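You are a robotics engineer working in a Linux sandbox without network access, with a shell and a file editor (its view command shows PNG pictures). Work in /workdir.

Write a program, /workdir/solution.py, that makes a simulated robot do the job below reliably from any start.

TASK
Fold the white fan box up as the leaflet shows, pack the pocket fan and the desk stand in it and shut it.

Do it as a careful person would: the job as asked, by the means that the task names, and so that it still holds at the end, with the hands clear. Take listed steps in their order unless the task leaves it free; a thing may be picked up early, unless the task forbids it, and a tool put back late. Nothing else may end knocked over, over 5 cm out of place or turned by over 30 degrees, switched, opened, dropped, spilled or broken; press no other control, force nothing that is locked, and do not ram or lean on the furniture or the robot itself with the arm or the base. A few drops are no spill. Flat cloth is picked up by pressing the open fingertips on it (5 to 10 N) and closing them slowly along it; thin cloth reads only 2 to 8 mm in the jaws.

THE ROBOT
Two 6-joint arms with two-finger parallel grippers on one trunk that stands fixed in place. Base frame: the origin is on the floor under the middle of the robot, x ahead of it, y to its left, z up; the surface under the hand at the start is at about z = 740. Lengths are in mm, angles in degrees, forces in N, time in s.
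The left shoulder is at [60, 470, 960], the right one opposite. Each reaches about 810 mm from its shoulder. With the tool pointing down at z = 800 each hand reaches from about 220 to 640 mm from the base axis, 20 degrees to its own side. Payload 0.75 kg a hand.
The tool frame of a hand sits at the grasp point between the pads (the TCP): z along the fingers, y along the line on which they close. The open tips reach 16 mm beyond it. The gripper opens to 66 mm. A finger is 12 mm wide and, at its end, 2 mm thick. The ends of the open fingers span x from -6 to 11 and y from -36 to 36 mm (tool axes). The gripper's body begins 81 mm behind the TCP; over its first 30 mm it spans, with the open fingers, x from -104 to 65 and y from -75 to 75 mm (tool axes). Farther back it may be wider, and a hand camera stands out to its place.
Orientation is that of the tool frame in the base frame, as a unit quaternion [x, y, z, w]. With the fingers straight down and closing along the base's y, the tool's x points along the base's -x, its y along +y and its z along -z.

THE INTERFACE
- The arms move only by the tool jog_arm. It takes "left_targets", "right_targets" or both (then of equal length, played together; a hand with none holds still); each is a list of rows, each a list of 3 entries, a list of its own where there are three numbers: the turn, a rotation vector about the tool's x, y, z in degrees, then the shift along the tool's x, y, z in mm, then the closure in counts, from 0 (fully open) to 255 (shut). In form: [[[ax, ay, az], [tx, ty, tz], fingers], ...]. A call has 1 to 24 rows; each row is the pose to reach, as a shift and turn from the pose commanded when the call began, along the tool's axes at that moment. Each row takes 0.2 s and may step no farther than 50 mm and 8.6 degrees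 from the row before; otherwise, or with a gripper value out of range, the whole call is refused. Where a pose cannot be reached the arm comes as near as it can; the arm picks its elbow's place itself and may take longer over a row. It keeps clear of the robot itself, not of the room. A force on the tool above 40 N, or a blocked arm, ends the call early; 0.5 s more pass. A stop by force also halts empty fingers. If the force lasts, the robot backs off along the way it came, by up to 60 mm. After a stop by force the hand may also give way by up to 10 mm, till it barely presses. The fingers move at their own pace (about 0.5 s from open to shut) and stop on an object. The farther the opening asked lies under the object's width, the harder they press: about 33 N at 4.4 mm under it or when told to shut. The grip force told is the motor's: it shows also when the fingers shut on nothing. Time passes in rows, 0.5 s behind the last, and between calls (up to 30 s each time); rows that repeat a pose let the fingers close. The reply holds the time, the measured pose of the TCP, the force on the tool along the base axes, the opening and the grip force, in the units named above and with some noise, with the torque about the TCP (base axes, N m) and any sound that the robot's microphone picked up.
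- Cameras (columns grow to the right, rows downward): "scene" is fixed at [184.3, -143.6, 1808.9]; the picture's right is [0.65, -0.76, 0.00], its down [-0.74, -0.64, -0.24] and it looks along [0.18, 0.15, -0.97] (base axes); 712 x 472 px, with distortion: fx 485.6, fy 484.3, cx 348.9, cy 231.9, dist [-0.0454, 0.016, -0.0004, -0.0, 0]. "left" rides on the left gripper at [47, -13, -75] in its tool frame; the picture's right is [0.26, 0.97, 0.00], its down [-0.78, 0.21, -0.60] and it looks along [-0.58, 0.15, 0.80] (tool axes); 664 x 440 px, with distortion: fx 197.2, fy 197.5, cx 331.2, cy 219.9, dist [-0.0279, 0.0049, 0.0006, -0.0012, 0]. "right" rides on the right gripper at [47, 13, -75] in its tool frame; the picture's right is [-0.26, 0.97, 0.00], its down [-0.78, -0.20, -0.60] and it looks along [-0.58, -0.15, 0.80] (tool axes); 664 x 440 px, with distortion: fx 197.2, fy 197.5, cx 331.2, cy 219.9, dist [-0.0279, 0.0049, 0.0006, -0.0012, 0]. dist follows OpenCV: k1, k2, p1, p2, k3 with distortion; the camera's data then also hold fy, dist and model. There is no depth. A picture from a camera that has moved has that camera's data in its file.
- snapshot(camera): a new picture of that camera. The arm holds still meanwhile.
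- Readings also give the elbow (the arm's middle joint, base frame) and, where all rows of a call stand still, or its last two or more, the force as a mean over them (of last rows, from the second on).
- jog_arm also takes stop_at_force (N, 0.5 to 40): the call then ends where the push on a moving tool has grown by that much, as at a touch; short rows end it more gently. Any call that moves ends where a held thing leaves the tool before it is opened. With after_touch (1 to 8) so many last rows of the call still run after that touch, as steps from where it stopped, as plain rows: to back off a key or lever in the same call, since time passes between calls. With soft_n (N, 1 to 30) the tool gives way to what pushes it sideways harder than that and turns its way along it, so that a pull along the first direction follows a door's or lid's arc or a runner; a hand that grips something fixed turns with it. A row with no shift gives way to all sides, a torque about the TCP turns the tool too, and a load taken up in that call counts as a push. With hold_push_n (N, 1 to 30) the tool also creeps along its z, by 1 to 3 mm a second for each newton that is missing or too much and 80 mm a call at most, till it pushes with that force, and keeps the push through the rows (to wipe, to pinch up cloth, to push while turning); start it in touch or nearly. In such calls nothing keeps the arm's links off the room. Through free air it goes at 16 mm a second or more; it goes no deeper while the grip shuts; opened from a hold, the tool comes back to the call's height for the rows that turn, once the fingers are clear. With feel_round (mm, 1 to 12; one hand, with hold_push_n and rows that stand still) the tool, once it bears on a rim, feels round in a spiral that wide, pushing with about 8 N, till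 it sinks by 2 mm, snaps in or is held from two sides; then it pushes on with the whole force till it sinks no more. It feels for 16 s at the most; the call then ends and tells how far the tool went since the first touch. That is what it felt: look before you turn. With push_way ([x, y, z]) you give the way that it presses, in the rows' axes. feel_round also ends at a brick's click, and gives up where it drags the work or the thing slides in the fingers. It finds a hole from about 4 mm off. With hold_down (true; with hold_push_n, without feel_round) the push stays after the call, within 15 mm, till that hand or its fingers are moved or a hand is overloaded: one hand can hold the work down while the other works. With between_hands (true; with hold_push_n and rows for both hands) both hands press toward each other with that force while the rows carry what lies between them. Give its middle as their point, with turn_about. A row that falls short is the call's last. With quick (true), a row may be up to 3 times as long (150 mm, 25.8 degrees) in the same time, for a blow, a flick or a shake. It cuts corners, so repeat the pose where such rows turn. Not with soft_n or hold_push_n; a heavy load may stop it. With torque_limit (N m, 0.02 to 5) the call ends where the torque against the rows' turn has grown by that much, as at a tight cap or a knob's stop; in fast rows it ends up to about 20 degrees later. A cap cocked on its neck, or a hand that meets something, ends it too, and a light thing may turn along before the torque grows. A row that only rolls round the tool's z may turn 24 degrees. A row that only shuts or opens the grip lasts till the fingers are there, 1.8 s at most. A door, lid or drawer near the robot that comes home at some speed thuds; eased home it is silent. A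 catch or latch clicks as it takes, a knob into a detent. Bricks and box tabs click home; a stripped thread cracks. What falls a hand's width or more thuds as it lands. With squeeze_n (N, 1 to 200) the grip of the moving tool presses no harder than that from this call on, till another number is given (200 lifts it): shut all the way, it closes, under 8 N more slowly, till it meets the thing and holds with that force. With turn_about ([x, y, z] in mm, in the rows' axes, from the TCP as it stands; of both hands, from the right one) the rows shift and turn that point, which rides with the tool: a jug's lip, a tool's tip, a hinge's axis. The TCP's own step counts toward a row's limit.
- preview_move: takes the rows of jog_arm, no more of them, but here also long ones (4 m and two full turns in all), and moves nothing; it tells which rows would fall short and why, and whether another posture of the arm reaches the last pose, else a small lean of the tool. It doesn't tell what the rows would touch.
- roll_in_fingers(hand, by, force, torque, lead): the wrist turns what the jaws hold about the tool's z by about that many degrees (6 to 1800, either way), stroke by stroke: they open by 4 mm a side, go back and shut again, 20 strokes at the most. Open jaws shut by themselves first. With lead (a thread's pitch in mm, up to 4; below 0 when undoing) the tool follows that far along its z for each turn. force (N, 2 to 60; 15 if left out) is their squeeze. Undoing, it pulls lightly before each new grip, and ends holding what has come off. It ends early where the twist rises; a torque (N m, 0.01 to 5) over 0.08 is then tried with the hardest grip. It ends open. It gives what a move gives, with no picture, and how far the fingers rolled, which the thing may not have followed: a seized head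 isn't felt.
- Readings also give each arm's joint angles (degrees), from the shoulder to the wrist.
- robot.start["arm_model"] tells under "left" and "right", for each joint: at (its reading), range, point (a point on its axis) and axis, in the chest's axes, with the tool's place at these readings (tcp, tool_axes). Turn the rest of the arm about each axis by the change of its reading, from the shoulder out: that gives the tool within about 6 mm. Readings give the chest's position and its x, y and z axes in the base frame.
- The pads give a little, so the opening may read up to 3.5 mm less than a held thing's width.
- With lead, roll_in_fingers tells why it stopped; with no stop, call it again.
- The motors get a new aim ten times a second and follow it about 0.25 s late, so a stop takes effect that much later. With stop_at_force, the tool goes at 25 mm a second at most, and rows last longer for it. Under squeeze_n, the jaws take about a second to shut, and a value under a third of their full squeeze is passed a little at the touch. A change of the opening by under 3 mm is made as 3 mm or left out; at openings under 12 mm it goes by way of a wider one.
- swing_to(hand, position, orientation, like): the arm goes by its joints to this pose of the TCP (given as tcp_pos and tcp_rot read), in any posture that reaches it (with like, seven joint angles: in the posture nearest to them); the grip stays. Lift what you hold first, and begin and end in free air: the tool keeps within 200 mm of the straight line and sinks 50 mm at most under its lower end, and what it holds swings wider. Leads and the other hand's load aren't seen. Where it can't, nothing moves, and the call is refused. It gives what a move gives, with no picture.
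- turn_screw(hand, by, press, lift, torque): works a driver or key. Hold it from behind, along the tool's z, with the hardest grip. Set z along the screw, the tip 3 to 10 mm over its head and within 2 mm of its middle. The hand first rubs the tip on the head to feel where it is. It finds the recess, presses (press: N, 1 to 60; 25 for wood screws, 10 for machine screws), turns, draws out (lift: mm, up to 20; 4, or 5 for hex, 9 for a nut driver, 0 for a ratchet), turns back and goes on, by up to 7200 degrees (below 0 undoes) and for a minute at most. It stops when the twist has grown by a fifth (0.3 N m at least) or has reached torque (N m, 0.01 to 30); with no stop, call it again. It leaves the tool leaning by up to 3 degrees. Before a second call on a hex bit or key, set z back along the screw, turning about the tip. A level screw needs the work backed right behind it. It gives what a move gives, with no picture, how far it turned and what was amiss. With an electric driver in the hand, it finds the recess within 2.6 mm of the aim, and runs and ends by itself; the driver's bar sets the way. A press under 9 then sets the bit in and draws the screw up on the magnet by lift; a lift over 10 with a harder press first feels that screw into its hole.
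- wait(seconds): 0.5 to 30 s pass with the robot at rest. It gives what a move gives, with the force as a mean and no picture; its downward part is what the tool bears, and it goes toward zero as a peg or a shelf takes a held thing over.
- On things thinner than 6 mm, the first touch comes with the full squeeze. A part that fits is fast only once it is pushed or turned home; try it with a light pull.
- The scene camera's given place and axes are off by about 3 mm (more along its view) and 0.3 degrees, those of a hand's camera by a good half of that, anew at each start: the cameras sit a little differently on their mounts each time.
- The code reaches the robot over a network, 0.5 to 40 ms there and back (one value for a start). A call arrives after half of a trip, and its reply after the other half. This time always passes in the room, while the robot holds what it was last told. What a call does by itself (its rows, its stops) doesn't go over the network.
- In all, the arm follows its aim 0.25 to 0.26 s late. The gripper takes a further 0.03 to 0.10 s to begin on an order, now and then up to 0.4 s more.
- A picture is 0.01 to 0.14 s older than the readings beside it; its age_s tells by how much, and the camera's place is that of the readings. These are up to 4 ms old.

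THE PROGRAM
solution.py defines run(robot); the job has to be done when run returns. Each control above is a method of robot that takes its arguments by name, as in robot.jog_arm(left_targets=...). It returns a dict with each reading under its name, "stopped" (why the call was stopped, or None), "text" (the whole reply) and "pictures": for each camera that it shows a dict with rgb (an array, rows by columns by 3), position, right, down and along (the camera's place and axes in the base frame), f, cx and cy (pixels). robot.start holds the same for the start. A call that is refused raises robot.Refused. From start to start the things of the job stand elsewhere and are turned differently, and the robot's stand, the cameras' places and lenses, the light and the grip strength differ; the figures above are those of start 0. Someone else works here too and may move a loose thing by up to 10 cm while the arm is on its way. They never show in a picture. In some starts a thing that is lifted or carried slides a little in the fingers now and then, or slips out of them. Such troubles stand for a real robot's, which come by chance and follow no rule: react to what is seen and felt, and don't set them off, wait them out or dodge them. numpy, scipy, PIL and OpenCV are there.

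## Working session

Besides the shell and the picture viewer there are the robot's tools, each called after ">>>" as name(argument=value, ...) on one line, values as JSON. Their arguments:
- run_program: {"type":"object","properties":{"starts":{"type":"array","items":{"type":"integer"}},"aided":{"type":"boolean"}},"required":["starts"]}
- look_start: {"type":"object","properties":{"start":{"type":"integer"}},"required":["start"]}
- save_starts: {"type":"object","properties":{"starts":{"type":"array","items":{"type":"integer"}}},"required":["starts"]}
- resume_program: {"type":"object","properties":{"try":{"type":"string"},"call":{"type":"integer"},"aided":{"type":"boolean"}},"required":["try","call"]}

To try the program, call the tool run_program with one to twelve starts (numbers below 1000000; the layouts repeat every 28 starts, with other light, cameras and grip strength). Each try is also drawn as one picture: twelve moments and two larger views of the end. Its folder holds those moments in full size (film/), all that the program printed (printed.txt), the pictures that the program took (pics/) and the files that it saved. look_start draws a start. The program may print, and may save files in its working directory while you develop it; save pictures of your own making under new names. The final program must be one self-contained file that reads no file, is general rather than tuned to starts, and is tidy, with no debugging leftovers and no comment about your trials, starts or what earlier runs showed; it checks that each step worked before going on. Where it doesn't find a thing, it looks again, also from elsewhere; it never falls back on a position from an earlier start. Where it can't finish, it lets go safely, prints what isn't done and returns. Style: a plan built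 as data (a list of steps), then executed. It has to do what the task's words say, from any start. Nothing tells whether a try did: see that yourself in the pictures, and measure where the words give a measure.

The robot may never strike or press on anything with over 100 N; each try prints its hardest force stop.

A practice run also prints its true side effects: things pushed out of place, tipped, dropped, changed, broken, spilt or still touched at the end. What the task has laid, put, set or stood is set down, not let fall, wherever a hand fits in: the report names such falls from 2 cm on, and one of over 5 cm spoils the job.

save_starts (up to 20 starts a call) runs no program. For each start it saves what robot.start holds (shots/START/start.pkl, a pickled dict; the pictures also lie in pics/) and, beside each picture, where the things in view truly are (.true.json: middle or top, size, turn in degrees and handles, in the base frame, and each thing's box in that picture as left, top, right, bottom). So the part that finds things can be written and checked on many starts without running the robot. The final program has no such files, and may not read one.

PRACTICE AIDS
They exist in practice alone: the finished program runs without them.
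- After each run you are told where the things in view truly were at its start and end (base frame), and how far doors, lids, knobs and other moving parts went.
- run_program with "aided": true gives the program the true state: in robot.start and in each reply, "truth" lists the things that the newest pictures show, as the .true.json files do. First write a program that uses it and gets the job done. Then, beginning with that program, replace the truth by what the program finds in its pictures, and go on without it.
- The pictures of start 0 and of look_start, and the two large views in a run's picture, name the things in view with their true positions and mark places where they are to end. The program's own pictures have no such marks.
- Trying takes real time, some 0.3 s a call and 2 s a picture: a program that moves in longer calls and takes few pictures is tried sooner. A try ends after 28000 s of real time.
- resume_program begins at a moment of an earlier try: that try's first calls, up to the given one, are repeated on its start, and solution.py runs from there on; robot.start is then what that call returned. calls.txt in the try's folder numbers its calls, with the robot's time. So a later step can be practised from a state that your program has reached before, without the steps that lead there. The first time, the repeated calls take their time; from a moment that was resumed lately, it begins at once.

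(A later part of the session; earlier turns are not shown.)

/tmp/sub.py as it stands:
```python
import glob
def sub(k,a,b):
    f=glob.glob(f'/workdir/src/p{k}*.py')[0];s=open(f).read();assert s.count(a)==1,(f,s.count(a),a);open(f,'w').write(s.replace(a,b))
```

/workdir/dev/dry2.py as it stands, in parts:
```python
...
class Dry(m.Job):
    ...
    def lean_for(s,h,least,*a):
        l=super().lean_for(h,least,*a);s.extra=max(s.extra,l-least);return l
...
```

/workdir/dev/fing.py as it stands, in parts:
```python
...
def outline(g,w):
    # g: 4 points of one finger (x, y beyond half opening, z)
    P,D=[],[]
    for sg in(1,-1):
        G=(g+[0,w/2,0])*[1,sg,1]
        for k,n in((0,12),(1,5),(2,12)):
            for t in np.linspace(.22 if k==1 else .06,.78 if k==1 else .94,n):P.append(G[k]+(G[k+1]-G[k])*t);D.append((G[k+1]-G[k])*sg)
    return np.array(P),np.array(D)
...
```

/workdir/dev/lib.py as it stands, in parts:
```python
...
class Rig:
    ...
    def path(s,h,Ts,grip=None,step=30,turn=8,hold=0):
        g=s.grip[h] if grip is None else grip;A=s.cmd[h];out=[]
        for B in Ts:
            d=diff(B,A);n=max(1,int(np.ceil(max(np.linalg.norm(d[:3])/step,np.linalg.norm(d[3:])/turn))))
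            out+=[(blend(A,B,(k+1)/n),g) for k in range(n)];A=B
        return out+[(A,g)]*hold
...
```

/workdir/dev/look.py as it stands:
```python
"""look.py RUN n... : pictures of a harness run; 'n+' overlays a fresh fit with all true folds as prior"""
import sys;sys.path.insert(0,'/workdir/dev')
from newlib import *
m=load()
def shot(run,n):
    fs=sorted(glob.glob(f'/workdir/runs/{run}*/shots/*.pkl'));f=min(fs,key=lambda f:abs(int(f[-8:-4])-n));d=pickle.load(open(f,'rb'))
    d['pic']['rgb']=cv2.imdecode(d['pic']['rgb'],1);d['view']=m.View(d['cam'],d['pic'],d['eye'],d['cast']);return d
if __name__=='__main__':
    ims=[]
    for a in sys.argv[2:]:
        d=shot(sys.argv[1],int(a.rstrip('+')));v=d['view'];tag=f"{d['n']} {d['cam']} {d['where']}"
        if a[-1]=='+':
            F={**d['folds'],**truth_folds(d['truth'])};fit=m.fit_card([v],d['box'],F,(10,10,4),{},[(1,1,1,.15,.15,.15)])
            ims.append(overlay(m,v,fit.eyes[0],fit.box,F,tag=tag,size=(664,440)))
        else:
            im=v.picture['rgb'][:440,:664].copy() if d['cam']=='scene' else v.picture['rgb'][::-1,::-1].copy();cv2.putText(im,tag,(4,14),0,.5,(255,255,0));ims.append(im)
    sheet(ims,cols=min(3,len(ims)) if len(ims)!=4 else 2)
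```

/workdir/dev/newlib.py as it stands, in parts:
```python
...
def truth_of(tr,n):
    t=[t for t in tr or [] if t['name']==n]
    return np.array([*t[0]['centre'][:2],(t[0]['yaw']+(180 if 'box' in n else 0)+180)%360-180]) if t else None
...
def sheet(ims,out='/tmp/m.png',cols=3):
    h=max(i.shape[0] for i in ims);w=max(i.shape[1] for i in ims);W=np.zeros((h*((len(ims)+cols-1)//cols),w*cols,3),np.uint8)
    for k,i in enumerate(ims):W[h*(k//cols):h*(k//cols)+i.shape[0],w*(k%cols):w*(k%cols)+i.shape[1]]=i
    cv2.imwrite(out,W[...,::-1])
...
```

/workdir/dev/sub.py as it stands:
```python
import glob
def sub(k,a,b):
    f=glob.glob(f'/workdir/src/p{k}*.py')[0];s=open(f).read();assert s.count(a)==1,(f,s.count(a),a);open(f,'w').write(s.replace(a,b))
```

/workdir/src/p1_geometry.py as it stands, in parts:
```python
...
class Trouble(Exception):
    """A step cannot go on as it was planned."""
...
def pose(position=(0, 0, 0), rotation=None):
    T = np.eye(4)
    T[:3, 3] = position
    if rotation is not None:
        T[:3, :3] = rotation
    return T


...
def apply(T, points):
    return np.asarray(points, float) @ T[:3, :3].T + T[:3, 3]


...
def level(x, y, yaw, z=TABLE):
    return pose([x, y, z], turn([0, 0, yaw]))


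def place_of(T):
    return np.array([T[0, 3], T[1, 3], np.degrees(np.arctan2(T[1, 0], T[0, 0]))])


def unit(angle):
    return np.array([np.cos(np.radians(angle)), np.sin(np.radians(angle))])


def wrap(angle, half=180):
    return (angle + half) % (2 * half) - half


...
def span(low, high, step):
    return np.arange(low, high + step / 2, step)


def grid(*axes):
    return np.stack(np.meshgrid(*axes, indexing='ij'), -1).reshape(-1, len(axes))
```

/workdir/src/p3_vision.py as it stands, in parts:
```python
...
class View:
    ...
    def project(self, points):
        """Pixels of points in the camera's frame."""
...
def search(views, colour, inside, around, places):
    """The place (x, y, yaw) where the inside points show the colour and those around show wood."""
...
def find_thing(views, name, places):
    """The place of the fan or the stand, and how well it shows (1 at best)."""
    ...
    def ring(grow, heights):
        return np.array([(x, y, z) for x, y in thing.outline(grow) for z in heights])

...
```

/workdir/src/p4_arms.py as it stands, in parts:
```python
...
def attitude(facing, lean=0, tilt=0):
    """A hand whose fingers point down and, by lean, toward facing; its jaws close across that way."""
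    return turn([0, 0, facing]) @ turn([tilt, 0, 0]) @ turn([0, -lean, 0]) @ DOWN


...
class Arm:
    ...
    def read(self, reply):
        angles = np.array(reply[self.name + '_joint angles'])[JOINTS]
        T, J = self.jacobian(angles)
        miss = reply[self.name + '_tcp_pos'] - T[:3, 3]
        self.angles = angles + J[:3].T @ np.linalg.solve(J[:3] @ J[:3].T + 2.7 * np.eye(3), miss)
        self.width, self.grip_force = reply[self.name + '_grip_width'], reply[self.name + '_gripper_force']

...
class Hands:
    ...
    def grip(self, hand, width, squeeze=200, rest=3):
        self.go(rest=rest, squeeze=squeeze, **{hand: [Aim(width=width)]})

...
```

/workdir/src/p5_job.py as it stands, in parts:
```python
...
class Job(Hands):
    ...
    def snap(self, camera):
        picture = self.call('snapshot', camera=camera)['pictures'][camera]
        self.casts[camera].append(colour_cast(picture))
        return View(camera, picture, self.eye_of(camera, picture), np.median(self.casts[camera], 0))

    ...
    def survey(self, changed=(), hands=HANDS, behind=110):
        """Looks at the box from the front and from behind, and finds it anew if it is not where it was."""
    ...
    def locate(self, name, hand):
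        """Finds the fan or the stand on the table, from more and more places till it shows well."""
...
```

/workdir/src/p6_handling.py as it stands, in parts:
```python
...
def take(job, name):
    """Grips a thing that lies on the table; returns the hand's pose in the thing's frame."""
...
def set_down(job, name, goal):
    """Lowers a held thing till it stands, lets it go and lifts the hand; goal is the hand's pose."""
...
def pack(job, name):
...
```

View /workdir/runs/084_start21/film.png

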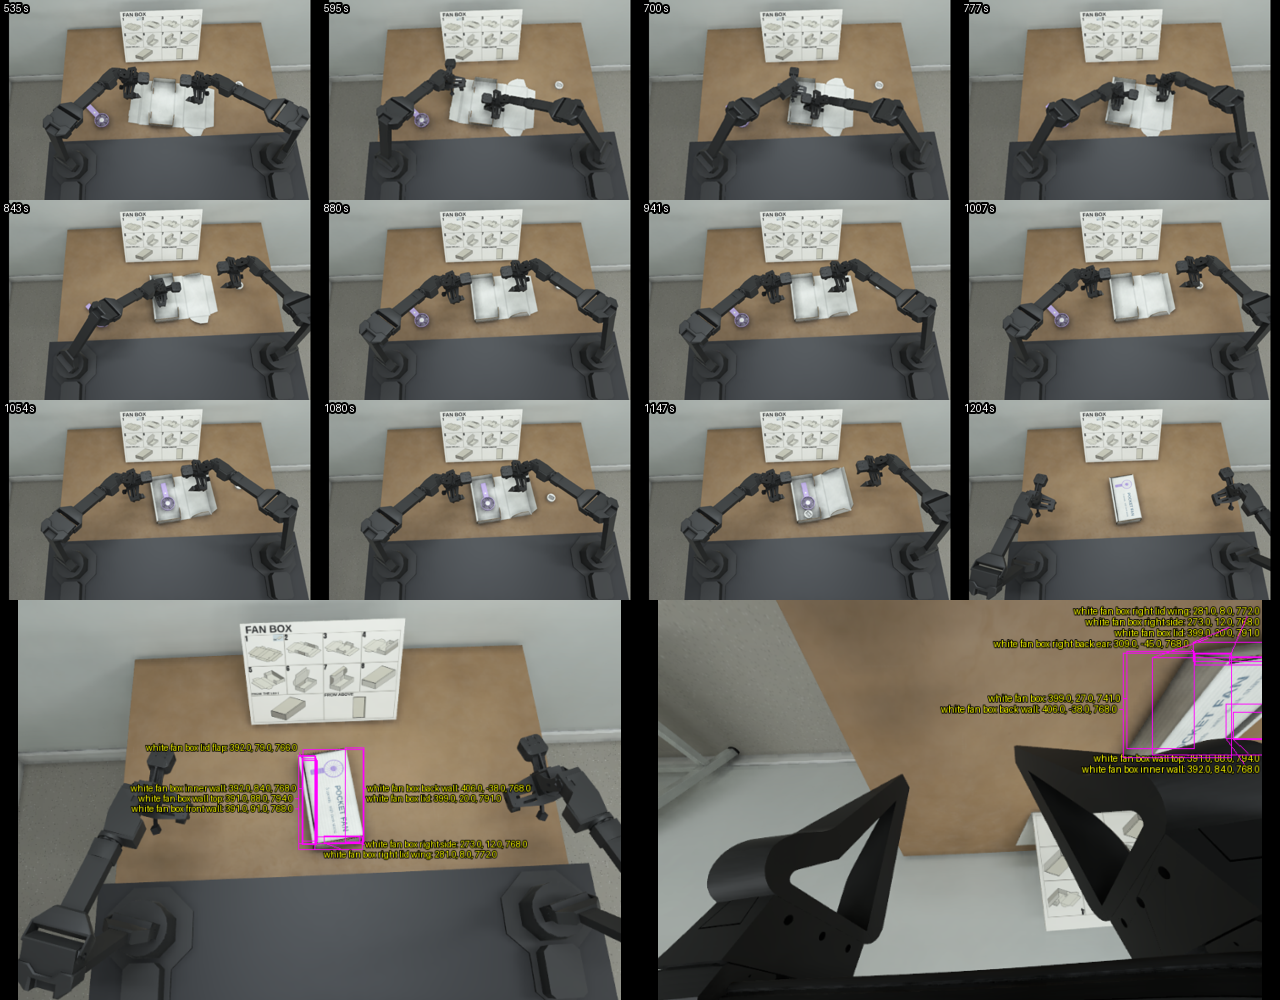

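```bash
cd /workdir && dev/v - 603 617 | cut -c1-150; dev/v - 694 705 | cut -c1-170;  dev/v - 713 719 | cut -c1-170; dev/v - 735 742 | cut -c1-170
```

```text
## runs/084_start21
603 glance right 409.0,31.8,4.6 d -0.9,-2.0,0.0 n65 s0.90 err 0.0,2.8,0.6
604 . pinch_up:87 r:4.4,-254.4,25.4 e-0.4,-1.7,0.5 w66 p0,0,0 F1,1,3 | 409,29,741,4
605 . pinch_up:88 r:4.5,-254.3,10.2 e-0.4,-1.6,0.3 w66 p0,0,0 F2,1,2 | 409,29,741,4
606 . pinch_up:89 r:4.1,-254.5,9.0 e-0.8,-1.8,-0.9 w66 p0,0,0 F-3,-2,2 | 409,29,741,4
607 . pinch_up:89 r:3.5,-254.8,8.7 e-1.3,-2.1,-1.1 w66 p0,0,0 F-0,-1,-5 | 409,29,741,4
608 . pinch_up:89 r:5.4,-252.7,10.5 e0.5,0.0,0.6 w66 p0,0,0 F-0,-1,-4 | 409,29,741,4
609 . pinch_up:90 r:6.4,-251.5,2.2 e1.6,1.2,-0.4 w66 p0,0,-6 F-3,-3,11 | 409,29,741,4
610 . pinch_up:91 r:7.5,-254.7,2.0 e2.7,-2.0,-0.7 w48 p-0,3,-6 F-6,-6,13 | 409,30,741,4
611 . pinch_up:95 r:4.8,-257.2,2.2 e0.0,-2.5,-0.8 w46 p0,0,-20 F11,5,4 | 409,30,741,4
612 . pinch_up:96 r:4.2,-260.1,2.4 e-0.6,-5.4,-0.6 w38 p0,0,-20 F8,2,7 | 409,30,741,4
613 . pinch_up:97 r:4.5,-253.7,12.9 e-0.4,-3.9,-4.5 w34 p-0,2,-20 F-3,-5,20 | 409,30,741,4
614 . pinch_up:98 | 409,30,741,4
615 . pinch_up:99 r:5.7,-253.3,14.2 e0.9,-0.0,3.1 w36 p0,0,0 F4,3,-5 | 409,30,741,4
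616 . pinch_up:102 r:7.8,-253.9,77.8 e3.0,1.6,6.5 w66 p0,0,0 F7,6,-2 | 409,30,741,4
617 . survey:78 r:-0.2,-268.6,169.0 e-0.2,1.4,-1.0 w66 p0,0,0 F-8,-2,-1 | 409,30,741,4
## runs/084_start21
694 . take:351 l:-18.9,383.0,115.5 e0.2,-0.9,-0.5 w66 p0,0,0 F-5,3,0 | 402,25,742,7
695 find fan 1 0.76 335,403,41 true 329,394,43
696 . take:359 l:-8.4,386.0,47.4 e0.7,-2.3,1.4 w66 p0,0,0 F1,-2,4 | 402,25,742,7
697 . take:360 l:-9.1,388.8,5.8 e0.1,0.4,-0.2 w66 p0,0,0 F1,-1,3 | 402,25,742,7
698 . take:361 l:-9.0,389.8,4.7 e0.1,1.4,-1.3 w29 p0,0,0 F0,-0,3 | 402,25,742,7
699 . pack:396 l:-8.2,388.1,87.1 e0.9,-0.3,2.1 w29 p0,0,0 F-1,0,-7 | 402,25,742,7 fan@[329 393 833]43 tilt1
700 . pack:397 l:39.5,-6.1,83.5 e-0.5,0.9,-0.3 w29 p0,0,0 F-7,13,-1 | 402,25,742,7 fan@[418  19 829]9
701 glance left 402.5,27.2,7.5 d 0.6,0.4,0.3 n83 s0.79 err 0.5,2.2,0.5
702 . set_down:372 l:37.7,-7.4,8.2 e-2.2,-0.5,-1.6 w29 p0,0,-4 F-7,9,7 | 402,25,741,7 fan@[417  19 754]10
703 . set_down:373 l:38.1,-6.5,5.4 e-1.9,0.4,-4.4 w42 p0,0,0 F4,-7,-0 | 402,25,741,7
704 . set_down:374 l:39.8,-7.0,87.6 e-0.2,-0.0,-1.2 w42 p0,0,0 F1,0,-4 | 402,25,741,7
705 . survey:78 l:3.3,108.1,174.5 e3.3,-1.9,4.5 w66 p0,0,0 F6,-7,-1 r:1.7,-108.3,172.9 e1.7,1.7,2.9 w66 p0,0,0 F-8,-4,-1 | 402,25,741,7
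## runs/084_start21
713 . take:351 r:12.3,-416.3,114.1 e1.1,3.4,-0.9 w66 p0,0,0 F-6,0,2 | 402,25,741,7
714 find stand 1 0.96 470,-389,0 true 469,-392,-125
715 . take:359 r:15.2,-420.8,45.0 e1.2,1.3,-0.0 w66 p0,0,0 F2,1,3 | 402,25,741,7 stand@[ 427 -361  748]-125
716 . take:360 r:14.4,-421.3,5.3 e0.4,0.8,0.3 w66 p0,0,0 F1,0,3 | 402,25,741,7 stand@[ 396 -338  748]-125
717 . take:361 r:14.0,-421.9,4.5 e0.0,0.2,-0.5 w0 p0,0,0 F-2,0,3 | 402,25,741,7
717 !! trouble take:363 the stand is not between the fingers
718 . let_go:51 l:-44.3,379.9,237.1 e0.1,-0.9,7.1 w66 p0,0,0 F2,-2,-0 r:13.9,-422.1,4.3 e-0.1,-0.0,-0.7 w15 p0,0,0 F-2,-0,2 | 402,25,741,7
719 . let_go:51 l:-44.4,379.9,237.1 e-0.0,-0.9,7.1 w66 p0,0,0 F2,-1,-0 r:-4.2,-424.8,84.4 e2.0,1.9,2.2 w15 p0,0,0 F7,1,-4 | 402,25,741,7
## runs/084_start21
735 . take:361 r:-48.8,-358.5,2.9 e1.1,0.2,-2.1 w44 p0,0,0 F1,-1,5 | 402,25,741,7
736 . pack:396 r:-48.5,-358.3,86.7 e1.5,0.4,1.7 w44 p0,0,0 F-0,-0,-5 | 402,25,741,7 stand@[ 396 -337  832]-125
737 . pack:397 r:-87.6,-5.9,83.2 e-1.6,1.1,0.4 w44 p0,0,0 F-5,-9,-0 | 402,25,741,7 stand@[315   9 829]-138
738 glance right 402.2,27.8,7.3 d 0.3,0.6,0.0 n149 s0.71 err 0.2,2.8,0.3
739 . set_down:372 r:-86.0,-3.7,16.0 e0.0,3.3,7.2 w44 p0,0,-4 F-4,-5,15 | 402,25,741,7 stand@[315  11 762]-135 tilt29
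740 . set_down:373 r:-89.1,-6.9,5.3 e-3.0,0.2,-3.5 w58 p0,0,0 F-0,-0,1 | 402,25,741,7
741 . set_down:374 r:-86.9,-3.6,87.7 e-0.9,3.4,-0.1 w58 p0,0,0 F0,-0,-6 | 402,25,741,7
742 . survey:78 l:0.5,110.1,168.6 e0.5,0.1,-1.4 w66 p0,0,0 F-4,5,-0 r:2.5,-109.0,172.2 e2.5,1.0,2.2 w64 p0,0,0 F-8,-5,0 | 402,25,741,7
```

```bash
cd /workdir; ulimit -v 2500000; export OMP_NUM_THREADS=1; cat > /tmp/f.py <<'E'
import sys;sys.path.insert(0,'/workdir/dev')
from look import *
ims=[]
for n,name in((695,'fan'),(692,'fan'),(707,'fan'),(743,'stand')):
    d=shot('084',n);v=d['view'];t=truth_of(d['truth'],{'fan':'pocket fan','stand':'desk stand'}[name]);print(d['n'],d['cam'],t)
    im=cv2.resize(v.picture['rgb'],None,fx=3,fy=3,interpolation=cv2.INTER_CUBIC);th=m.THINGS[name]
    for z in(0,th.height):
        px=v.project(m.apply(m.inv(v.eye)@m.level(*t),[(x,y,z) for x,y in th.outline(0)]))
        for p in px:cv2.circle(im,(int(p[0]*3+1),int(p[1]*3+1)),2,(255,0,0) if z else(0,160,0),-1)
    ims.append(cv2.getRectSubPix(im,(560,440),tuple(map(float,px.mean(0)*3))))
sheet(ims,cols=2)
E
timeout 200 python3 /tmp/f.py
```

```text
695 left [329. 394.  43.]
692 left [329. 394.  43.]
707 left [417.  19.  10.]
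743 scene [ 315.   11. -135.]
```

View /tmp/m.png

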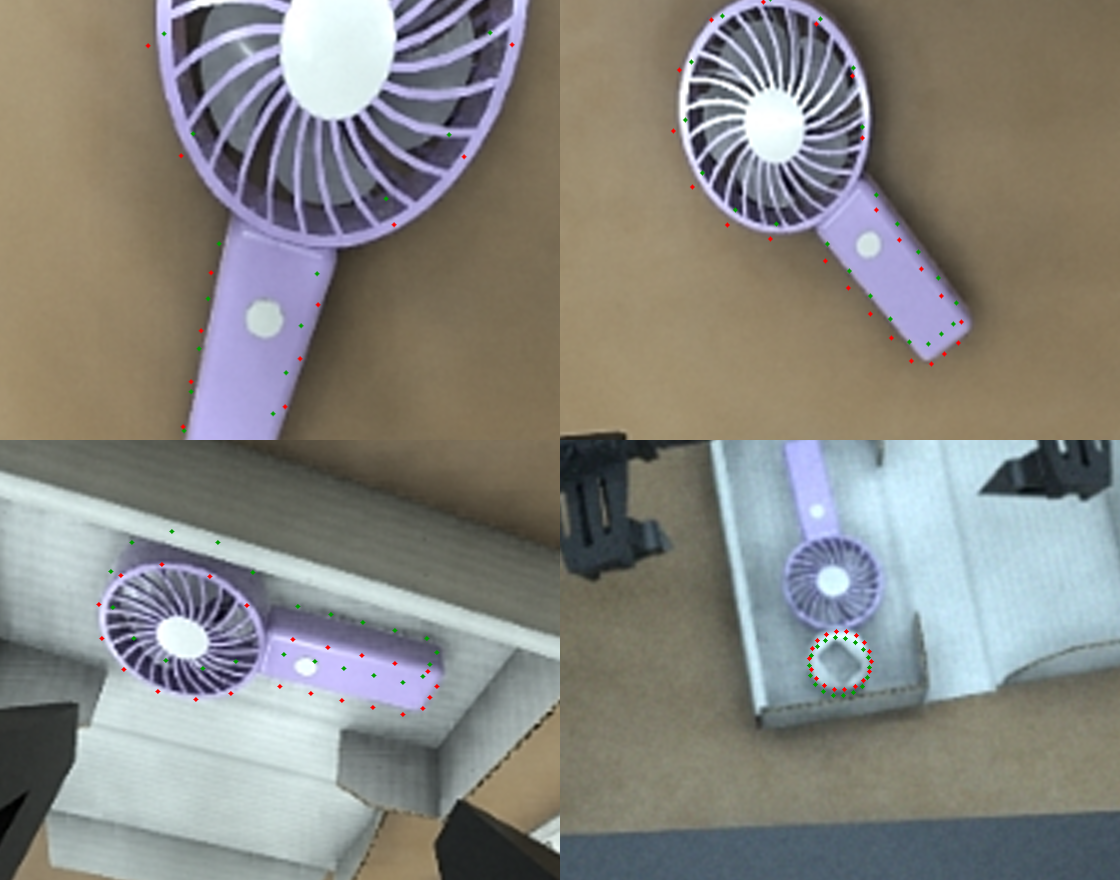

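```bash
cd /workdir && python3 - <<'E'
import sys;sys.path.insert(0,'dev')
from sub import sub
import glob
sub(2,"""Thing = namedtuple('Thing', 'colour outline height turns')
THINGS = {'fan': Thing('purple', fan_outline, 22, span(0, 345, 15)),
          'stand': Thing('white', stand_outline, 17, [0])}""","""Thing = namedtuple('Thing', 'colours outline height turns')
THINGS = {'fan': Thing(('purple', 'not purple'), fan_outline, 22, span(0, 345, 15)),
          'stand': Thing(('white', 'wood'), stand_outline, 17, [0])}


def outline_of(name, place):
    return apply(level(*place), [(x, y, 0) for x, y in THINGS[name].outline(0)])""")
sub(3,"""        self.dark = (light < .55)""","""        grille = cv2.getStructuringElement(cv2.MORPH_ELLIPSE, (5, 5) if camera == 'scene' else (13, 13))
        purple = cv2.morphologyEx(purple.astype(np.float32), cv2.MORPH_CLOSE, grille)
        self.dark = (light < .55)""")
sub(3,"self.colours = {'purple': purple,","self.colours = {'purple': purple, 'not purple': (1 - purple) * ~self.dark,")
sub(3,'''def search(views, colour, inside, around, places):
    """The place (x, y, yaw) where the inside points show the colour and those around show wood."""''','''def search(views, colours, inside, around, places):
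    """The place (x, y, yaw) where the inside points show the first colour and those around the second."""''')
sub(3,"view.colours[colour][rows","view.colours[colours[0]][rows")
sub(3,"view.colours['wood'][rows","view.colours[colours[1]][rows")
sub(3,"score, place = search(views, thing.colour,","score, place = search(views, thing.colours,")
sub(3,"place = search(views, thing.colour, ring(-1","place = search(views, thing.colours, ring(-1")
sub(5,"search(views, 'white', ","search(views, ('white', 'wood'), ")
sub(6,"Station = namedtuple('Station', 'x yaw below above')","Station = namedtuple('Station', 'x yaw below above turned')")
sub(6,"""        if -station.below - leeway <= dx <= station.above + leeway and abs(dy) < 20 + leeway and abs(dyaw) < 4 + leeway / 2:
""","""        if max(-dx - station.below, dx - station.above, abs(dy) - 20, 2 * (abs(dyaw) - station.turned)) <= leeway:
""")
sub(7,"FAR, NEAR = Station(335, -8, 15, 12), Station(421, -8, 4, 10)","FAR, NEAR, EARS = Station(332, -8, 15, 12, 4), Station(422, -8, 4, 10, 4), Station(395, -7, 4, 14, 4)")
sub(7,"MIDDLE, FRONT, TURNED = Station(394, -7, 4, 12), Station(394, -7, 25, 16), Station(398, 9, 5, 14)","FRONT, TURNED, FREE = Station(395, -7, 25, 16, 7), Station(400, 10, 6, 16, 4), Station(395, 6, 25, 25, 10)")
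sub(7,"name=name), MIDDLE,","name=name), EARS,")
sub(7,"'flap', TURNED","'flap', FREE")
sub(7,"name='fan'), TURNED","name='fan'), FREE")
f=glob.glob('src/p6*')[0];s=open(f).read()
a=s.index("def take(job, name):");b=s.index("def set_down(")
s=s[:a]+'''def take(job, name):
    """Grips a thing where it lies; returns the hand's pose in the thing's frame."""
    (hand, grip_at, height, width, *_), arm = PACKING[name], job.arms[PACKING[name].hand]

    def grasp_at(lean):
        return pose([grip_at, 0, height], attitude(facing - job.places[name][2], lean))

    job.locate(name, hand)
    for _ in range(4):
        place = job.places[name]
        facing = wrap(place[2] + 20, 90) - 20 if name == 'fan' else 20
        lean = job.lean_for(hand, 15, lambda lean: [pose([0, 0, z]) @ grasp_at(lean) for z in (0, 110)], level(*place))
        job.go(np.eye(4), **{hand: [Aim(pose([*(-45 * unit(facing)), 110]) @ level(*place) @ grasp_at(lean), OPEN)]})
        near = place + grid(span(-130, 130, 10), span(-130, 130, 10), THINGS[name].turns)
        score, job.places[name] = find_thing([job.snap(hand)], name, near)
        if score < .5:
            raise Trouble(f'the {name} is no longer where it was')
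        if np.abs(job.places[name] - place)[:2].max() < 12:
            break
    grasp, frame = grasp_at(lean), level(*job.places[name])
    job.go(frame, **{hand: [pose([0, 0, z]) @ grasp for z in (90, 40)]})
    job.go(frame, step=10, **{hand: [grasp]})
    job.grip(hand, 0, squeeze=25, rest=7)
    if abs(arm.width - width + 1.5) > 5:
        raise Trouble(f'the {name} is not between the fingers')
    return grasp


'''+s[b:]
open(f,'w').write(s)
sub(6,"""        outline = [(x, y, 0) for x, y in THINGS[name].outline(0)]
        if (SIDE[hand] * apply(level(*job.places[name]), outline)[:, 1]).min() < room:""","""        if (SIDE[hand] * outline_of(name, job.places[name])[:, 1]).min() < room:""")
sub(6,"Packing('left', 12, 6, 30, 28, 250)","Packing('left', 12, 6, 30, 29, 250)")
sub(6,"""    set_down(job, name, goal)
    job.packed.add(name)
""","""    set_down(job, name, goal)


def pack_fan(job):
    pack(job, 'fan')
    views = job.survey()
    near = place_of(job.box) + grid(span(-100, 100, 10), span(-100, 100, 10), THINGS['fan'].turns)
    score, place = find_thing(views, 'fan', near)
    u, v, _ = apply(inv(job.box), outline_of('fan', place)).T
    if score < .5 or u.min() < -60 or u.max() > 116 or v.min() < -58 or v.max() > 44:
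        raise Trouble('the fan does not lie in its place in the box')
""")
sub(5,"""                if shift < 30 or last:
                    return
""","""                if shift < 30 or last:
                    return views
""")
sub(5,"self.places, self.packed, self.first_x, self.attempt = {}, set(), None, 0","self.places, self.first_x, self.attempt = {}, None, 0")
sub(7,"partial(pack, name='fan')","pack_fan")
E
cat > /tmp/f.py <<'E'
import sys;sys.path.insert(0,'/workdir/dev')
from look import *
for ns in((695,),(692,),(706,707,708),(743,744,745)):
    ds=[shot('084',n) for n in ns];t=truth_of(ds[0]['truth'],'pocket fan')
    print(t,m.find_thing([d['view'] for d in ds],'fan',t.round(-1)+m.grid(m.span(-100,100,10),m.span(-100,100,10),m.THINGS['fan'].turns)))
E
ulimit -v 2500000; export OMP_NUM_THREADS=1;timeout 200 python3 /tmp/f.py; dev/go ""
```

```text
[329. 394.  43.] (np.float64(0.5717335469696834), array([332., 402.,  41.]))
[329. 394.  43.] (np.float64(0.5852084663664913), array([326., 398.,  43.]))
[417.  19.  10.] (np.float64(0.6823049162013788), array([418.,  21.,  11.]))
[418.  19.   9.] (np.float64(0.6752356443512122), array([420.,  22.,   9.]))
```

>>> run_program(starts=[3,16,22,5], aided=true)

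```text
start 3: the program ran to its end; ended at 1249 s after 833 calls; force stops 0; side effects: none; picture: runs/085_start3/film.png
truly, at the start (base frame, mm): white fan box middle [313.0, -4.0, 741.0], turned 173.0 degrees; pocket fan middle [412.0, 351.0, 751.0], turned -97.0 degrees; white fan box inside top [313.0, -5.0, 743.0], turned 173.0 degrees; desk stand middle [410.0, -344.0, 748.0], turned -180.0 degrees; white fan box inner wall middle [331.0, 145.0, 741.0], turned to -0.0 degrees (shut 90.0, open 0.0); white fan box back wall middle [302.0, -94.0, 741.0], turned to -0.0 degrees (shut 90.0, open 0.0); white fan box wall top middle [328.0, 116.0, 741.0], turned to -0.0 degrees (shut 90.0, open 0.0); white fan box lid middle [291.0, -179.0, 741.0], turned to -0.0 degrees (shut 90.0, open 0.0); white fan box left front ear middle [476.0, 67.0, 741.0], turned to -0.0 degrees (shut 90.0, open 0.0); white fan box front wall middle [324.0, 86.0, 741.0], turned to -0.0 degrees (shut 90.0, open 0.0); white fan box left back ear middle [454.0, -112.0, 741.0], turned to 0.0 degrees (shut 90.0, open 0.0); white fan box left lid wing middle [432.0, -199.0, 741.0], turned to 0.0 degrees (shut 90.0, open 0.0); white fan box lid flap middle [282.0, -259.0, 741.0], turned to -0.0 degrees (shut 90.0, open 0.0); white fan box left side middle [465.0, -22.0, 741.0], turned to 0.0 degrees (shut 90.0, open 0.0); leaflet middle [662.0, -98.0, 873.0], turned -91.0 degrees
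truly, at the end (base frame, mm): white fan box middle [372.0, 143.0, 741.0], turned -174.0 degrees; pocket fan middle [399.0, 123.0, 754.0], turned 6.0 degrees; white fan box inside top [373.0, 141.0, 743.0], turned -174.0 degrees; desk stand middle [293.0, 114.0, 751.0], turned 169.0 degrees; white fan box wall top middle [366.0, 203.0, 794.0], turned to 94.0 degrees (shut 90.0, open 0.0); white fan box front wall middle [366.0, 207.0, 768.0], turned to 89.5 degrees (shut 90.0, open 0.0); white fan box inner wall middle [367.0, 200.0, 768.0], turned to 85.2 degrees (shut 90.0, open 0.0); white fan box right side middle [247.0, 130.0, 768.0], turned to 89.8 degrees (shut 90.0, open 0.0); white fan box left side middle [498.0, 156.0, 768.0], turned to 89.8 degrees (shut 90.0, open 0.0); white fan box right back ear middle [282.0, 71.0, 768.0], turned to 86.5 degrees (shut 90.0, open 0.0); white fan box lid flap middle [389.0, -21.0, 894.0], turned to 52.6 degrees (shut 90.0, open 0.0); white fan box left back ear middle [476.0, 91.0, 768.0], turned to 87.1 degrees (shut 90.0, open 0.0); white fan box back wall middle [381.0, 59.0, 759.0], turned to 40.9 degrees (shut 90.0, open 0.0); white fan box right lid wing middle [265.0, 7.0, 838.0], turned to 94.2 degrees (shut 90.0, open 0.0); white fan box lid middle [387.0, 5.0, 825.0], turned to 14.3 degrees (shut 90.0, open 0.0); white fan box left lid wing middle [503.0, 31.0, 838.0], turned to 101.8 degrees (shut 90.0, open 0.0)
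truly, parts that move: white fan box inner wall turns from 90 (shut) to 0 (open) degrees: -0 at the start, -0.2 to 109.7 on the way, 85.2 at the end; white fan box back wall turns from 90 (shut) to 0 (open) degrees: -0 at the start, -0 to 90.5 on the way, 40.9 at the end; white fan box wall top turns from 90 (shut) to 0 (open) degrees: -0 at the start, -0.2 to 97.4 on the way, 94 at the end; white fan box lid turns from 90 (shut) to 0 (open) degrees: -0 at the start, -0.4 to 37.4 on the way, 14.3 at the end; white fan box left front ear turns from 90 (shut) to 0 (open) degrees: -0 at the start, -34.6 to 151.8 on the way, 89.6 at the end; white fan box front wall turns from 90 (shut) to 0 (open) degrees: -0 at the start, -1.9 to 90.5 on the way, 89.5 at the end; white fan box left back ear turns from 90 (shut) to 0 (open) degrees: 0 at the start, -34.5 to 150.1 on the way, 87.1 at the end; white fan box left lid wing turns from 90 (shut) to 0 (open) degrees: 0 at the start, 0 to 172 on the way, 101.8 at the end

start 16: the program ran to its end; ended at 1105 s after 740 calls; force stops 0; side effects: none; picture: runs/085_start16/film.png
truly, at the start (base frame, mm): white fan box middle [391.0, -114.0, 741.0], turned -171.0 degrees; pocket fan middle [446.0, 211.0, 751.0], turned -7.0 degrees; white fan box inside top [391.0, -115.0, 743.0], turned -171.0 degrees; desk stand middle [584.0, -444.0, 748.0], turned 8.0 degrees; white fan box lid flap middle [429.0, -368.0, 741.0], turned to -0.0 degrees (shut 90.0, open 0.0); white fan box lid middle [417.0, -288.0, 741.0], turned to -0.0 degrees (shut 90.0, open 0.0); white fan box inner wall middle [369.0, 35.0, 741.0], turned to -0.0 degrees (shut 90.0, open 0.0); white fan box wall top middle [373.0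, 6.0, 741.0], turned to -0.0 degrees (shut 90.0, open 0.0); white fan box right front ear middle [226.0, -47.0, 741.0], turned to -0.0 degrees (shut 90.0, open 0.0); white fan box front wall middle [377.0, -24.0, 741.0], turned to -0.0 degrees (shut 90.0, open 0.0); white fan box left lid wing middle [557.0, -270.0, 741.0], turned to 0.0 degrees (shut 90.0, open 0.0); white fan box back wall middle [404.0, -203.0, 741.0], turned to -0.0 degrees (shut 90.0, open 0.0); white fan box right lid wing middle [277.0, -312.0, 741.0], turned to 0.0 degrees (shut 90.0, open 0.0); white fan box right side middle [239.0, -136.0, 741.0], turned to 0.0 degrees (shut 90.0, open 0.0); white fan box left back ear middle [555.0, -180.0, 741.0], turned to 0.0 degrees (shut 90.0, open 0.0); white fan box right back ear middle [253.0, -225.0, 741.0], turned to 0.0 degrees (shut 90.0, open 0.0)
truly, at the end (base frame, mm): white fan box middle [406.0, 102.0, 742.0], turned -178.0 degrees; pocket fan middle [437.0, 112.0, 754.0], turned 3.0 degrees; white fan box inside top [406.0, 100.0, 743.0], turned -178.0 degrees; desk stand middle [316.0, 103.0, 751.0], turned -7.0 degrees; white fan box wall top middle [404.0, 163.0, 795.0], turned to 90.3 degrees (shut 90.0, open 0.0); white fan box front wall middle [404.0, 166.0, 768.0], turned to 89.5 degrees (shut 90.0, open 0.0); white fan box inner wall middle [404.0, 159.0, 768.0], turned to 88.9 degrees (shut 90.0, open 0.0); white fan box lid flap middle [412.0, -132.0, 804.0], turned to 53.2 degrees (shut 90.0, open 0.0); white fan box right side middle [279.0, 98.0, 768.0], turned to 89.3 degrees (shut 90.0, open 0.0); white fan box right lid wing middle [290.0, -70.0, 782.0], turned to 93.3 degrees (shut 90.0, open 0.0); white fan box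 lid middle [411.0, -71.0, 762.0], turned to 20.6 degrees (shut 90.0, open 0.0); white fan box left side middle [533.0, 105.0, 768.0], turned to 89.4 degrees (shut 90.0, open 0.0); white fan box right back ear middle [309.0, 30.0, 768.0], turned to 73.2 degrees (shut 90.0, open 0.0)
truly, parts that move: white fan box lid flap turns from 90 (shut) to 0 (open) degrees: -0 at the start, -0 to 100.9 on the way, 53.2 at the end; white fan box lid turns from 90 (shut) to 0 (open) degrees: -0 at the start, -0.3 to 53.8 on the way, 20.6 at the end; white fan box inner wall turns from 90 (shut) to 0 (open) degrees: -0 at the start, -0 to 126.8 on the way, 88.9 at the end; white fan box wall top turns from 90 (shut) to 0 (open) degrees: -0 at the start, -0 to 91.6 on the way, 90.3 at the end; white fan box right front ear turns from 90 (shut) to 0 (open) degrees: -0 at the start, -26.5 to 149.2 on the way, 89.6 at the end; white fan box front wall turns from 90 (shut) to 0 (open) degrees: -0 at the start, -0.1 to 90.6 on the way, 89.5 at the end; white fan box left lid wing turns from 90 (shut) to 0 (open) degrees: 0 at the start, 0 to 172 on the way, 101.8 at the end; white fan box back wall turns from 90 (shut) to 0 (open) degrees: -0 at the start, -1.4 to 10 on the way, -0 at the end

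start 22: the program ran to its end; ended at 211 s after 153 calls; force stops 0; side effects: none; picture: runs/085_start22/film.png
truly, at the start (base frame, mm): white fan box middle [445.0, 54.0, 741.0], turned 167.0 degrees; pocket fan middle [448.0, 418.0, 751.0], turned 18.0 degrees; white fan box inside top [445.0, 53.0, 743.0], turned 167.0 degrees; desk stand middle [614.0, -264.0, 748.0], turned 168.0 degrees; white fan box right lid wing middle [268.0, -89.0, 741.0], turned to 0.0 degrees (shut 90.0, open 0.0); white fan box lid middle [406.0, -118.0, 741.0], turned to -0.0 degrees (shut 90.0, open 0.0); white fan box back wall middle [425.0, -34.0, 741.0], turned to -0.0 degrees (shut 90.0, open 0.0); white fan box right back ear middle [276.0, 0.0, 741.0], turned to 0.0 degrees (shut 90.0, open 0.0); white fan box lid flap middle [388.0, -197.0, 741.0], turned to -0.0 degrees (shut 90.0, open 0.0); white fan box right side middle [296.0, 88.0, 741.0], turned to 0.0 degrees (shut 90.0, open 0.0); white fan box right front ear middle [316.0, 176.0, 741.0], turned to -0.0 degrees (shut 90.0, open 0.0); white fan box left lid wing middle [544.0, -152.0, 741.0], turned to 0.0 degrees (shut 90.0, open 0.0); white fan box inner wall middle [479.0, 201.0, 741.0], turned to -0.0 degrees (shut 90.0, open 0.0); white fan box wall top middle [472.0, 172.0, 741.0], turned to -0.0 degrees (shut 90.0, open 0.0); white fan box left back ear middle [575.0, -67.0, 741.0], turned to 0.0 degrees (shut 90.0, open 0.0); white fan box front wall middle [466.0, 143.0, 741.0], turned to -0.0 degrees (shut 90.0, open 0.0)
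truly, at the end (base frame, mm): white fan box middle [362.0, 36.0, 741.0], turned 172.0 degrees; pocket fan middle [448.0, 418.0, 751.0], turned 18.0 degrees; white fan box inside top [362.0, 34.0, 743.0], turned 172.0 degrees; desk stand middle [478.0, -394.0, 748.0], turned 168.0 degrees; white fan box lid flap middle [327.0, -219.0, 742.0], turned to 0.0 degrees (shut 90.0, open 0.0); white fan box inner wall middle [382.0, 185.0, 742.0], turned to 0.0 degrees (shut 90.0, open 0.0); white fan box wall top middle [378.0, 156.0, 742.0], turned to -0.0 degrees (shut 90.0, open 0.0); white fan box lid middle [338.0, -139.0, 741.0], turned to 0.0 degrees (shut 90.0, open 0.0); white fan box right front ear middle [223.0, 146.0, 742.0], turned to 0.0 degrees (shut 90.0, open 0.0); white fan box front wall middle [374.0, 126.0, 742.0], turned to 0.0 degrees (shut 90.0, open 0.0); white fan box left lid wing middle [478.0, -161.0, 742.0], turned to 0.0 degrees (shut 90.0, open 0.0); white fan box right lid wing middle [197.0, -122.0, 742.0], turned to 0.0 degrees (shut 90.0, open 0.0); white fan box back wall middle [350.0, -54.0, 741.0], turned to -0.0 degrees (shut 90.0, open 0.0); white fan box left front ear middle [525.0, 105.0, 747.0], turned to 0.0 degrees (shut 90.0, open 0.0); white fan box right side middle [210.0, 57.0, 741.0], turned to 0.0 degrees (shut 90.0, open 0.0); white fan box left back ear middle [501.0, -74.0, 747.0], turned to 0.0 degrees (shut 90.0, open 0.0)
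truly, parts that move: white fan box right lid wing turns from 90 (shut) to 0 (open) degrees: 0 at the start, 0 to 0 on the way, 0 at the end; white fan box lid turns from 90 (shut) to 0 (open) degrees: -0 at the start, -0 to -0 on the way, 0 at the end; white fan box back wall turns from 90 (shut) to 0 (open) degrees: -0 at the start, -0 to -0 on the way, -0 at the end; white fan box right back ear turns from 90 (shut) to 0 (open) degrees: 0 at the start, 0 to 0 on the way, 0 at the end; white fan box lid flap turns from 90 (shut) to 0 (open) degrees: -0 at the start, -0 to -0 on the way, 0 at the end; white fan box right side turns from 90 (shut) to 0 (open) degrees: 0 at the start, 0 to 0 on the way, 0 at the end; white fan box right front ear turns from 90 (shut) to 0 (open) degrees: -0 at the start, -0 to -0 on the way, 0 at the end; white fan box left lid wing turns from 90 (shut) to 0 (open) degrees: 0 at the start, 0 to 0 on the way, 0 at the end

start 5: the program ran to its end; ended at 244 s after 185 calls; force stops 0; side effects: none; picture: runs/085_start5/film.png
truly, at the start (base frame, mm): white fan box middle [393.0, 70.0, 741.0], turned 172.0 degrees; pocket fan middle [554.0, 352.0, 751.0], turned 129.0 degrees; white fan box inside top [393.0, 69.0, 743.0], turned 172.0 degrees; desk stand middle [405.0, -326.0, 748.0], turned -73.0 degrees; white fan box inner wall middle [413.0, 219.0, 741.0], turned to -0.0 degrees (shut 90.0, open 0.0); white fan box wall top middle [409.0, 190.0, 741.0], turned to -0.0 degrees (shut 90.0, open 0.0); white fan box front wall middle [405.0, 160.0, 741.0], turned to -0.0 degrees (shut 90.0, open 0.0); white fan box lid middle [370.0, -104.0, 741.0], turned to -0.0 degrees (shut 90.0, open 0.0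); white fan box lid flap middle [359.0, -185.0, 741.0], turned to -0.0 degrees (shut 90.0, open 0.0); white fan box right lid wing middle [229.0, -89.0, 741.0], turned to 0.0 degrees (shut 90.0, open 0.0); white fan box right front ear middle [253.0, 180.0, 741.0], turned to -0.0 degrees (shut 90.0, open 0.0); white fan box back wall middle [381.0, -20.0, 741.0], turned to -0.0 degrees (shut 90.0, open 0.0); white fan box right back ear middle [229.0, 1.0, 741.0], turned to 0.0 degrees (shut 90.0, open 0.0); white fan box left front ear middle [556.0, 139.0, 741.0], turned to -0.0 degrees (shut 90.0, open 0.0); white fan box left lid wing middle [510.0, -126.0, 741.0], turned to 0.0 degrees (shut 90.0, open 0.0); white fan box right side middle [241.0, 90.0, 741.0], turned to 0.0 degrees (shut 90.0, open 0.0)
truly, at the end (base frame, mm): white fan box middle [342.0, 39.0, 742.0], turned 174.0 degrees; pocket fan middle [554.0, 352.0, 751.0], turned 129.0 degrees; white fan box inside top [342.0, 37.0, 743.0], turned 174.0 degrees; desk stand middle [405.0, -326.0, 748.0], turned -73.0 degrees; white fan box lid flap middle [314.0, -217.0, 742.0], turned to 0.0 degrees (shut 90.0, open 0.0); white fan box inner wall middle [359.0, 188.0, 742.0], turned to 0.0 degrees (shut 90.0, open 0.0); white fan box wall top middle [355.0, 159.0, 742.0], turned to -0.0 degrees (shut 90.0, open 0.0); white fan box lid middle [323.0, -136.0, 741.0], turned to -0.0 degrees (shut 90.0, open 0.0); white fan box front wall middle [352.0, 129.0, 742.0], turned to 0.0 degrees (shut 90.0, open 0.0); white fan box right front ear middle [200.0, 145.0, 742.0], turned to 0.0 degrees (shut 90.0, open 0.0); white fan box left lid wing middle [463.0, -155.0, 742.0], turned to 0.0 degrees (shut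 90.0, open 0.0); white fan box right lid wing middle [182.0, -124.0, 742.0], turned to 0.0 degrees (shut 90.0, open 0.0); white fan box left front ear middle [494.0, 111.0, 765.0], turned to -22.1 degrees (shut 90.0, open 0.0); white fan box back wall middle [332.0, -51.0, 742.0], turned to -0.0 degrees (shut 90.0, open 0.0); white fan box left back ear middle [474.0, -64.0, 765.0], turned to -22.0 degrees (shut 90.0, open 0.0); white fan box right side middle [190.0, 56.0, 742.0], turned to 0.0 degrees (shut 90.0, open 0.0)
truly, parts that move: white fan box inner wall turns from 90 (shut) to 0 (open) degrees: -0 at the start, -0 to -0 on the way, 0 at the end; white fan box wall top turns from 90 (shut) to 0 (open) degrees: -0 at the start, -0 to -0 on the way, -0 at the end; white fan box front wall turns from 90 (shut) to 0 (open) degrees: -0 at the start, -0 to -0 on the way, 0 at the end; white fan box lid turns from 90 (shut) to 0 (open) degrees: -0 at the start, -0 to -0 on the way, -0 at the end; white fan box lid flap turns from 90 (shut) to 0 (open) degrees: -0 at the start, -0 to -0 on the way, 0 at the end; white fan box right lid wing turns from 90 (shut) to 0 (open) degrees: 0 at the start, 0 to 0 on the way, 0 at the end; white fan box right front ear turns from 90 (shut) to 0 (open) degrees: -0 at the start, -0 to -0 on the way, 0 at the end; white fan box back wall turns from 90 (shut) to 0 (open) degrees: -0 at the start, -0 to -0 on the way, -0 at the end
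```

```bash
cd /workdir; X='glance|find|sv|survey' dev/v | cut -c1-170
```

```text
## runs/085_start16
29 cal True -0.7,-0.2,0.6,0.6,0.5,-2.4 -0.5,-0.6,0.4,3.9,-1.4,-1.6
39 == 1 make room for the blank
55 == 2 fold the far side up
111 == 3 fold the near side up
166 == 4 fold the far front ear in
196 == 5 fold the near front ear in
215 == 6 fold the far back ear in
233 == 7 fold the near back ear in
251 == 8 square the far side
266 == 9 square the near side
281 == 10 lift the inner wall
317 == 11 fold the front wall up
340 == 12 crease the inner wall
388 == 13 roll the inner wall over till its tabs click
416 >> heard: click, click
427 == 14 fold the far wing in
449 !! trouble fold_panel:151 the far wing did not come up from the table
498 == 15 fold the near wing in
566 == 16 crease the flap
615 == 17 pack the fan
641 == 18 pack the stand
661 == 19 lift the back wall
694 !! trouble raise_back:441 the right arm cannot reach [289. -47. 837.]
695 !! trouble let_go:51 the right arm cannot reach [290. -38. 855.]
696 !! trouble let_go:51 the right arm cannot reach [290. -40. 852.]
696 !! trouble let_go:51 the right arm cannot reach [290. -45. 867.]
697 !! trouble let_go:51 the right arm cannot reach [290. -45. 867.]
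712 !! trouble raise_back:441 the right arm cannot reach [288. -29. 835.]
713 !! trouble let_go:51 the right arm cannot reach [289. -20. 858.]
714 !! trouble let_go:51 the right arm cannot reach [289. -19. 859.]
714 !! trouble let_go:51 the right arm cannot reach [288. -24. 860.]
715 !! trouble let_go:51 the right arm cannot reach [288. -24. 860.]
730 !! trouble raise_back:441 the right arm cannot reach [289. -13. 832.]
731 !! trouble let_go:51 the right arm cannot reach [290.  -6. 858.]
732 !! trouble let_go:51 the right arm cannot reach [290.  -6. 858.]
732 !! trouble let_go:51 the right arm cannot reach [289. -10. 879.]
733 !! trouble let_go:51 the right arm cannot reach [289. -10. 879.]
735 !! FAILED the right arm cannot reach [289. -13. 832.]
## runs/085_start22
29 cal True -1.0,-0.3,0.1,2.3,1.5,-1.5 0.5,-0.1,0.2,0.8,-1.4,-0.8
39 == 1 make room for the blank
55 == 2 fold the far side up
73 !! trouble pinch_up:88 the left arm cannot reach [518.  38. 751.]
89 !! trouble pinch_up:88 the left arm cannot reach [517.  38. 751.]
109 !! trouble pinch_up:90 the left arm cannot reach [516.  39. 743.]
143 !! trouble bend_over:132 the left arm cannot reach [524.  49. 755.]
148 !! FAILED the left arm cannot reach [524.  49. 755.]
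## runs/085_start3
29 cal True 0.2,-0.1,-0.0,0.2,-2.2,-0.6 0.9,0.3,-0.3,-3.1,-1.2,1.8
39 == 1 make room for the blank
43 == 2 fold the far side up
96 == 3 fold the near side up
149 == 4 fold the far front ear in
179 == 5 fold the near front ear in
197 == 6 fold the far back ear in
217 == 7 fold the near back ear in
236 == 8 square the far side
251 == 9 square the near side
266 == 10 lift the inner wall
283 >> stopped in row 5 (left hand): the held thing left the tool; the commanded pose is now the measured one
283 !! trouble pinch_up:99 stopped in row 5 (left hand): the held thing left the tool; the commanded pose is now the measured one
362 == 11 fold the front wall up
385 == 12 crease the inner wall
407 == 13 roll the inner wall over till its tabs click
430 !! trouble roll_front:299 the inner wall is not pinched against the front wall
468 >> heard: click, click
479 == 14 fold the far wing in
519 == 15 fold the near wing in
578 == 16 crease the flap
600 !! trouble fold_panel:151 the flap did not come up from the table
630 !! trouble fold_panel:151 the flap did not come up from the table
678 == 17 pack the fan
712 == 18 pack the stand
731 == 19 lift the back wall
751 == 20 shut the lid
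828 !! FAILED the box does not look as it should
## runs/085_start5
29 cal True -1.2,-0.2,-0.2,3.9,1.2,-1.7 0.4,-0.1,0.5,-1.2,-0.4,0.6
39 == 1 make room for the blank
43 == 2 fold the far side up
180 !! FAILED the far side stands at 79 degrees
```

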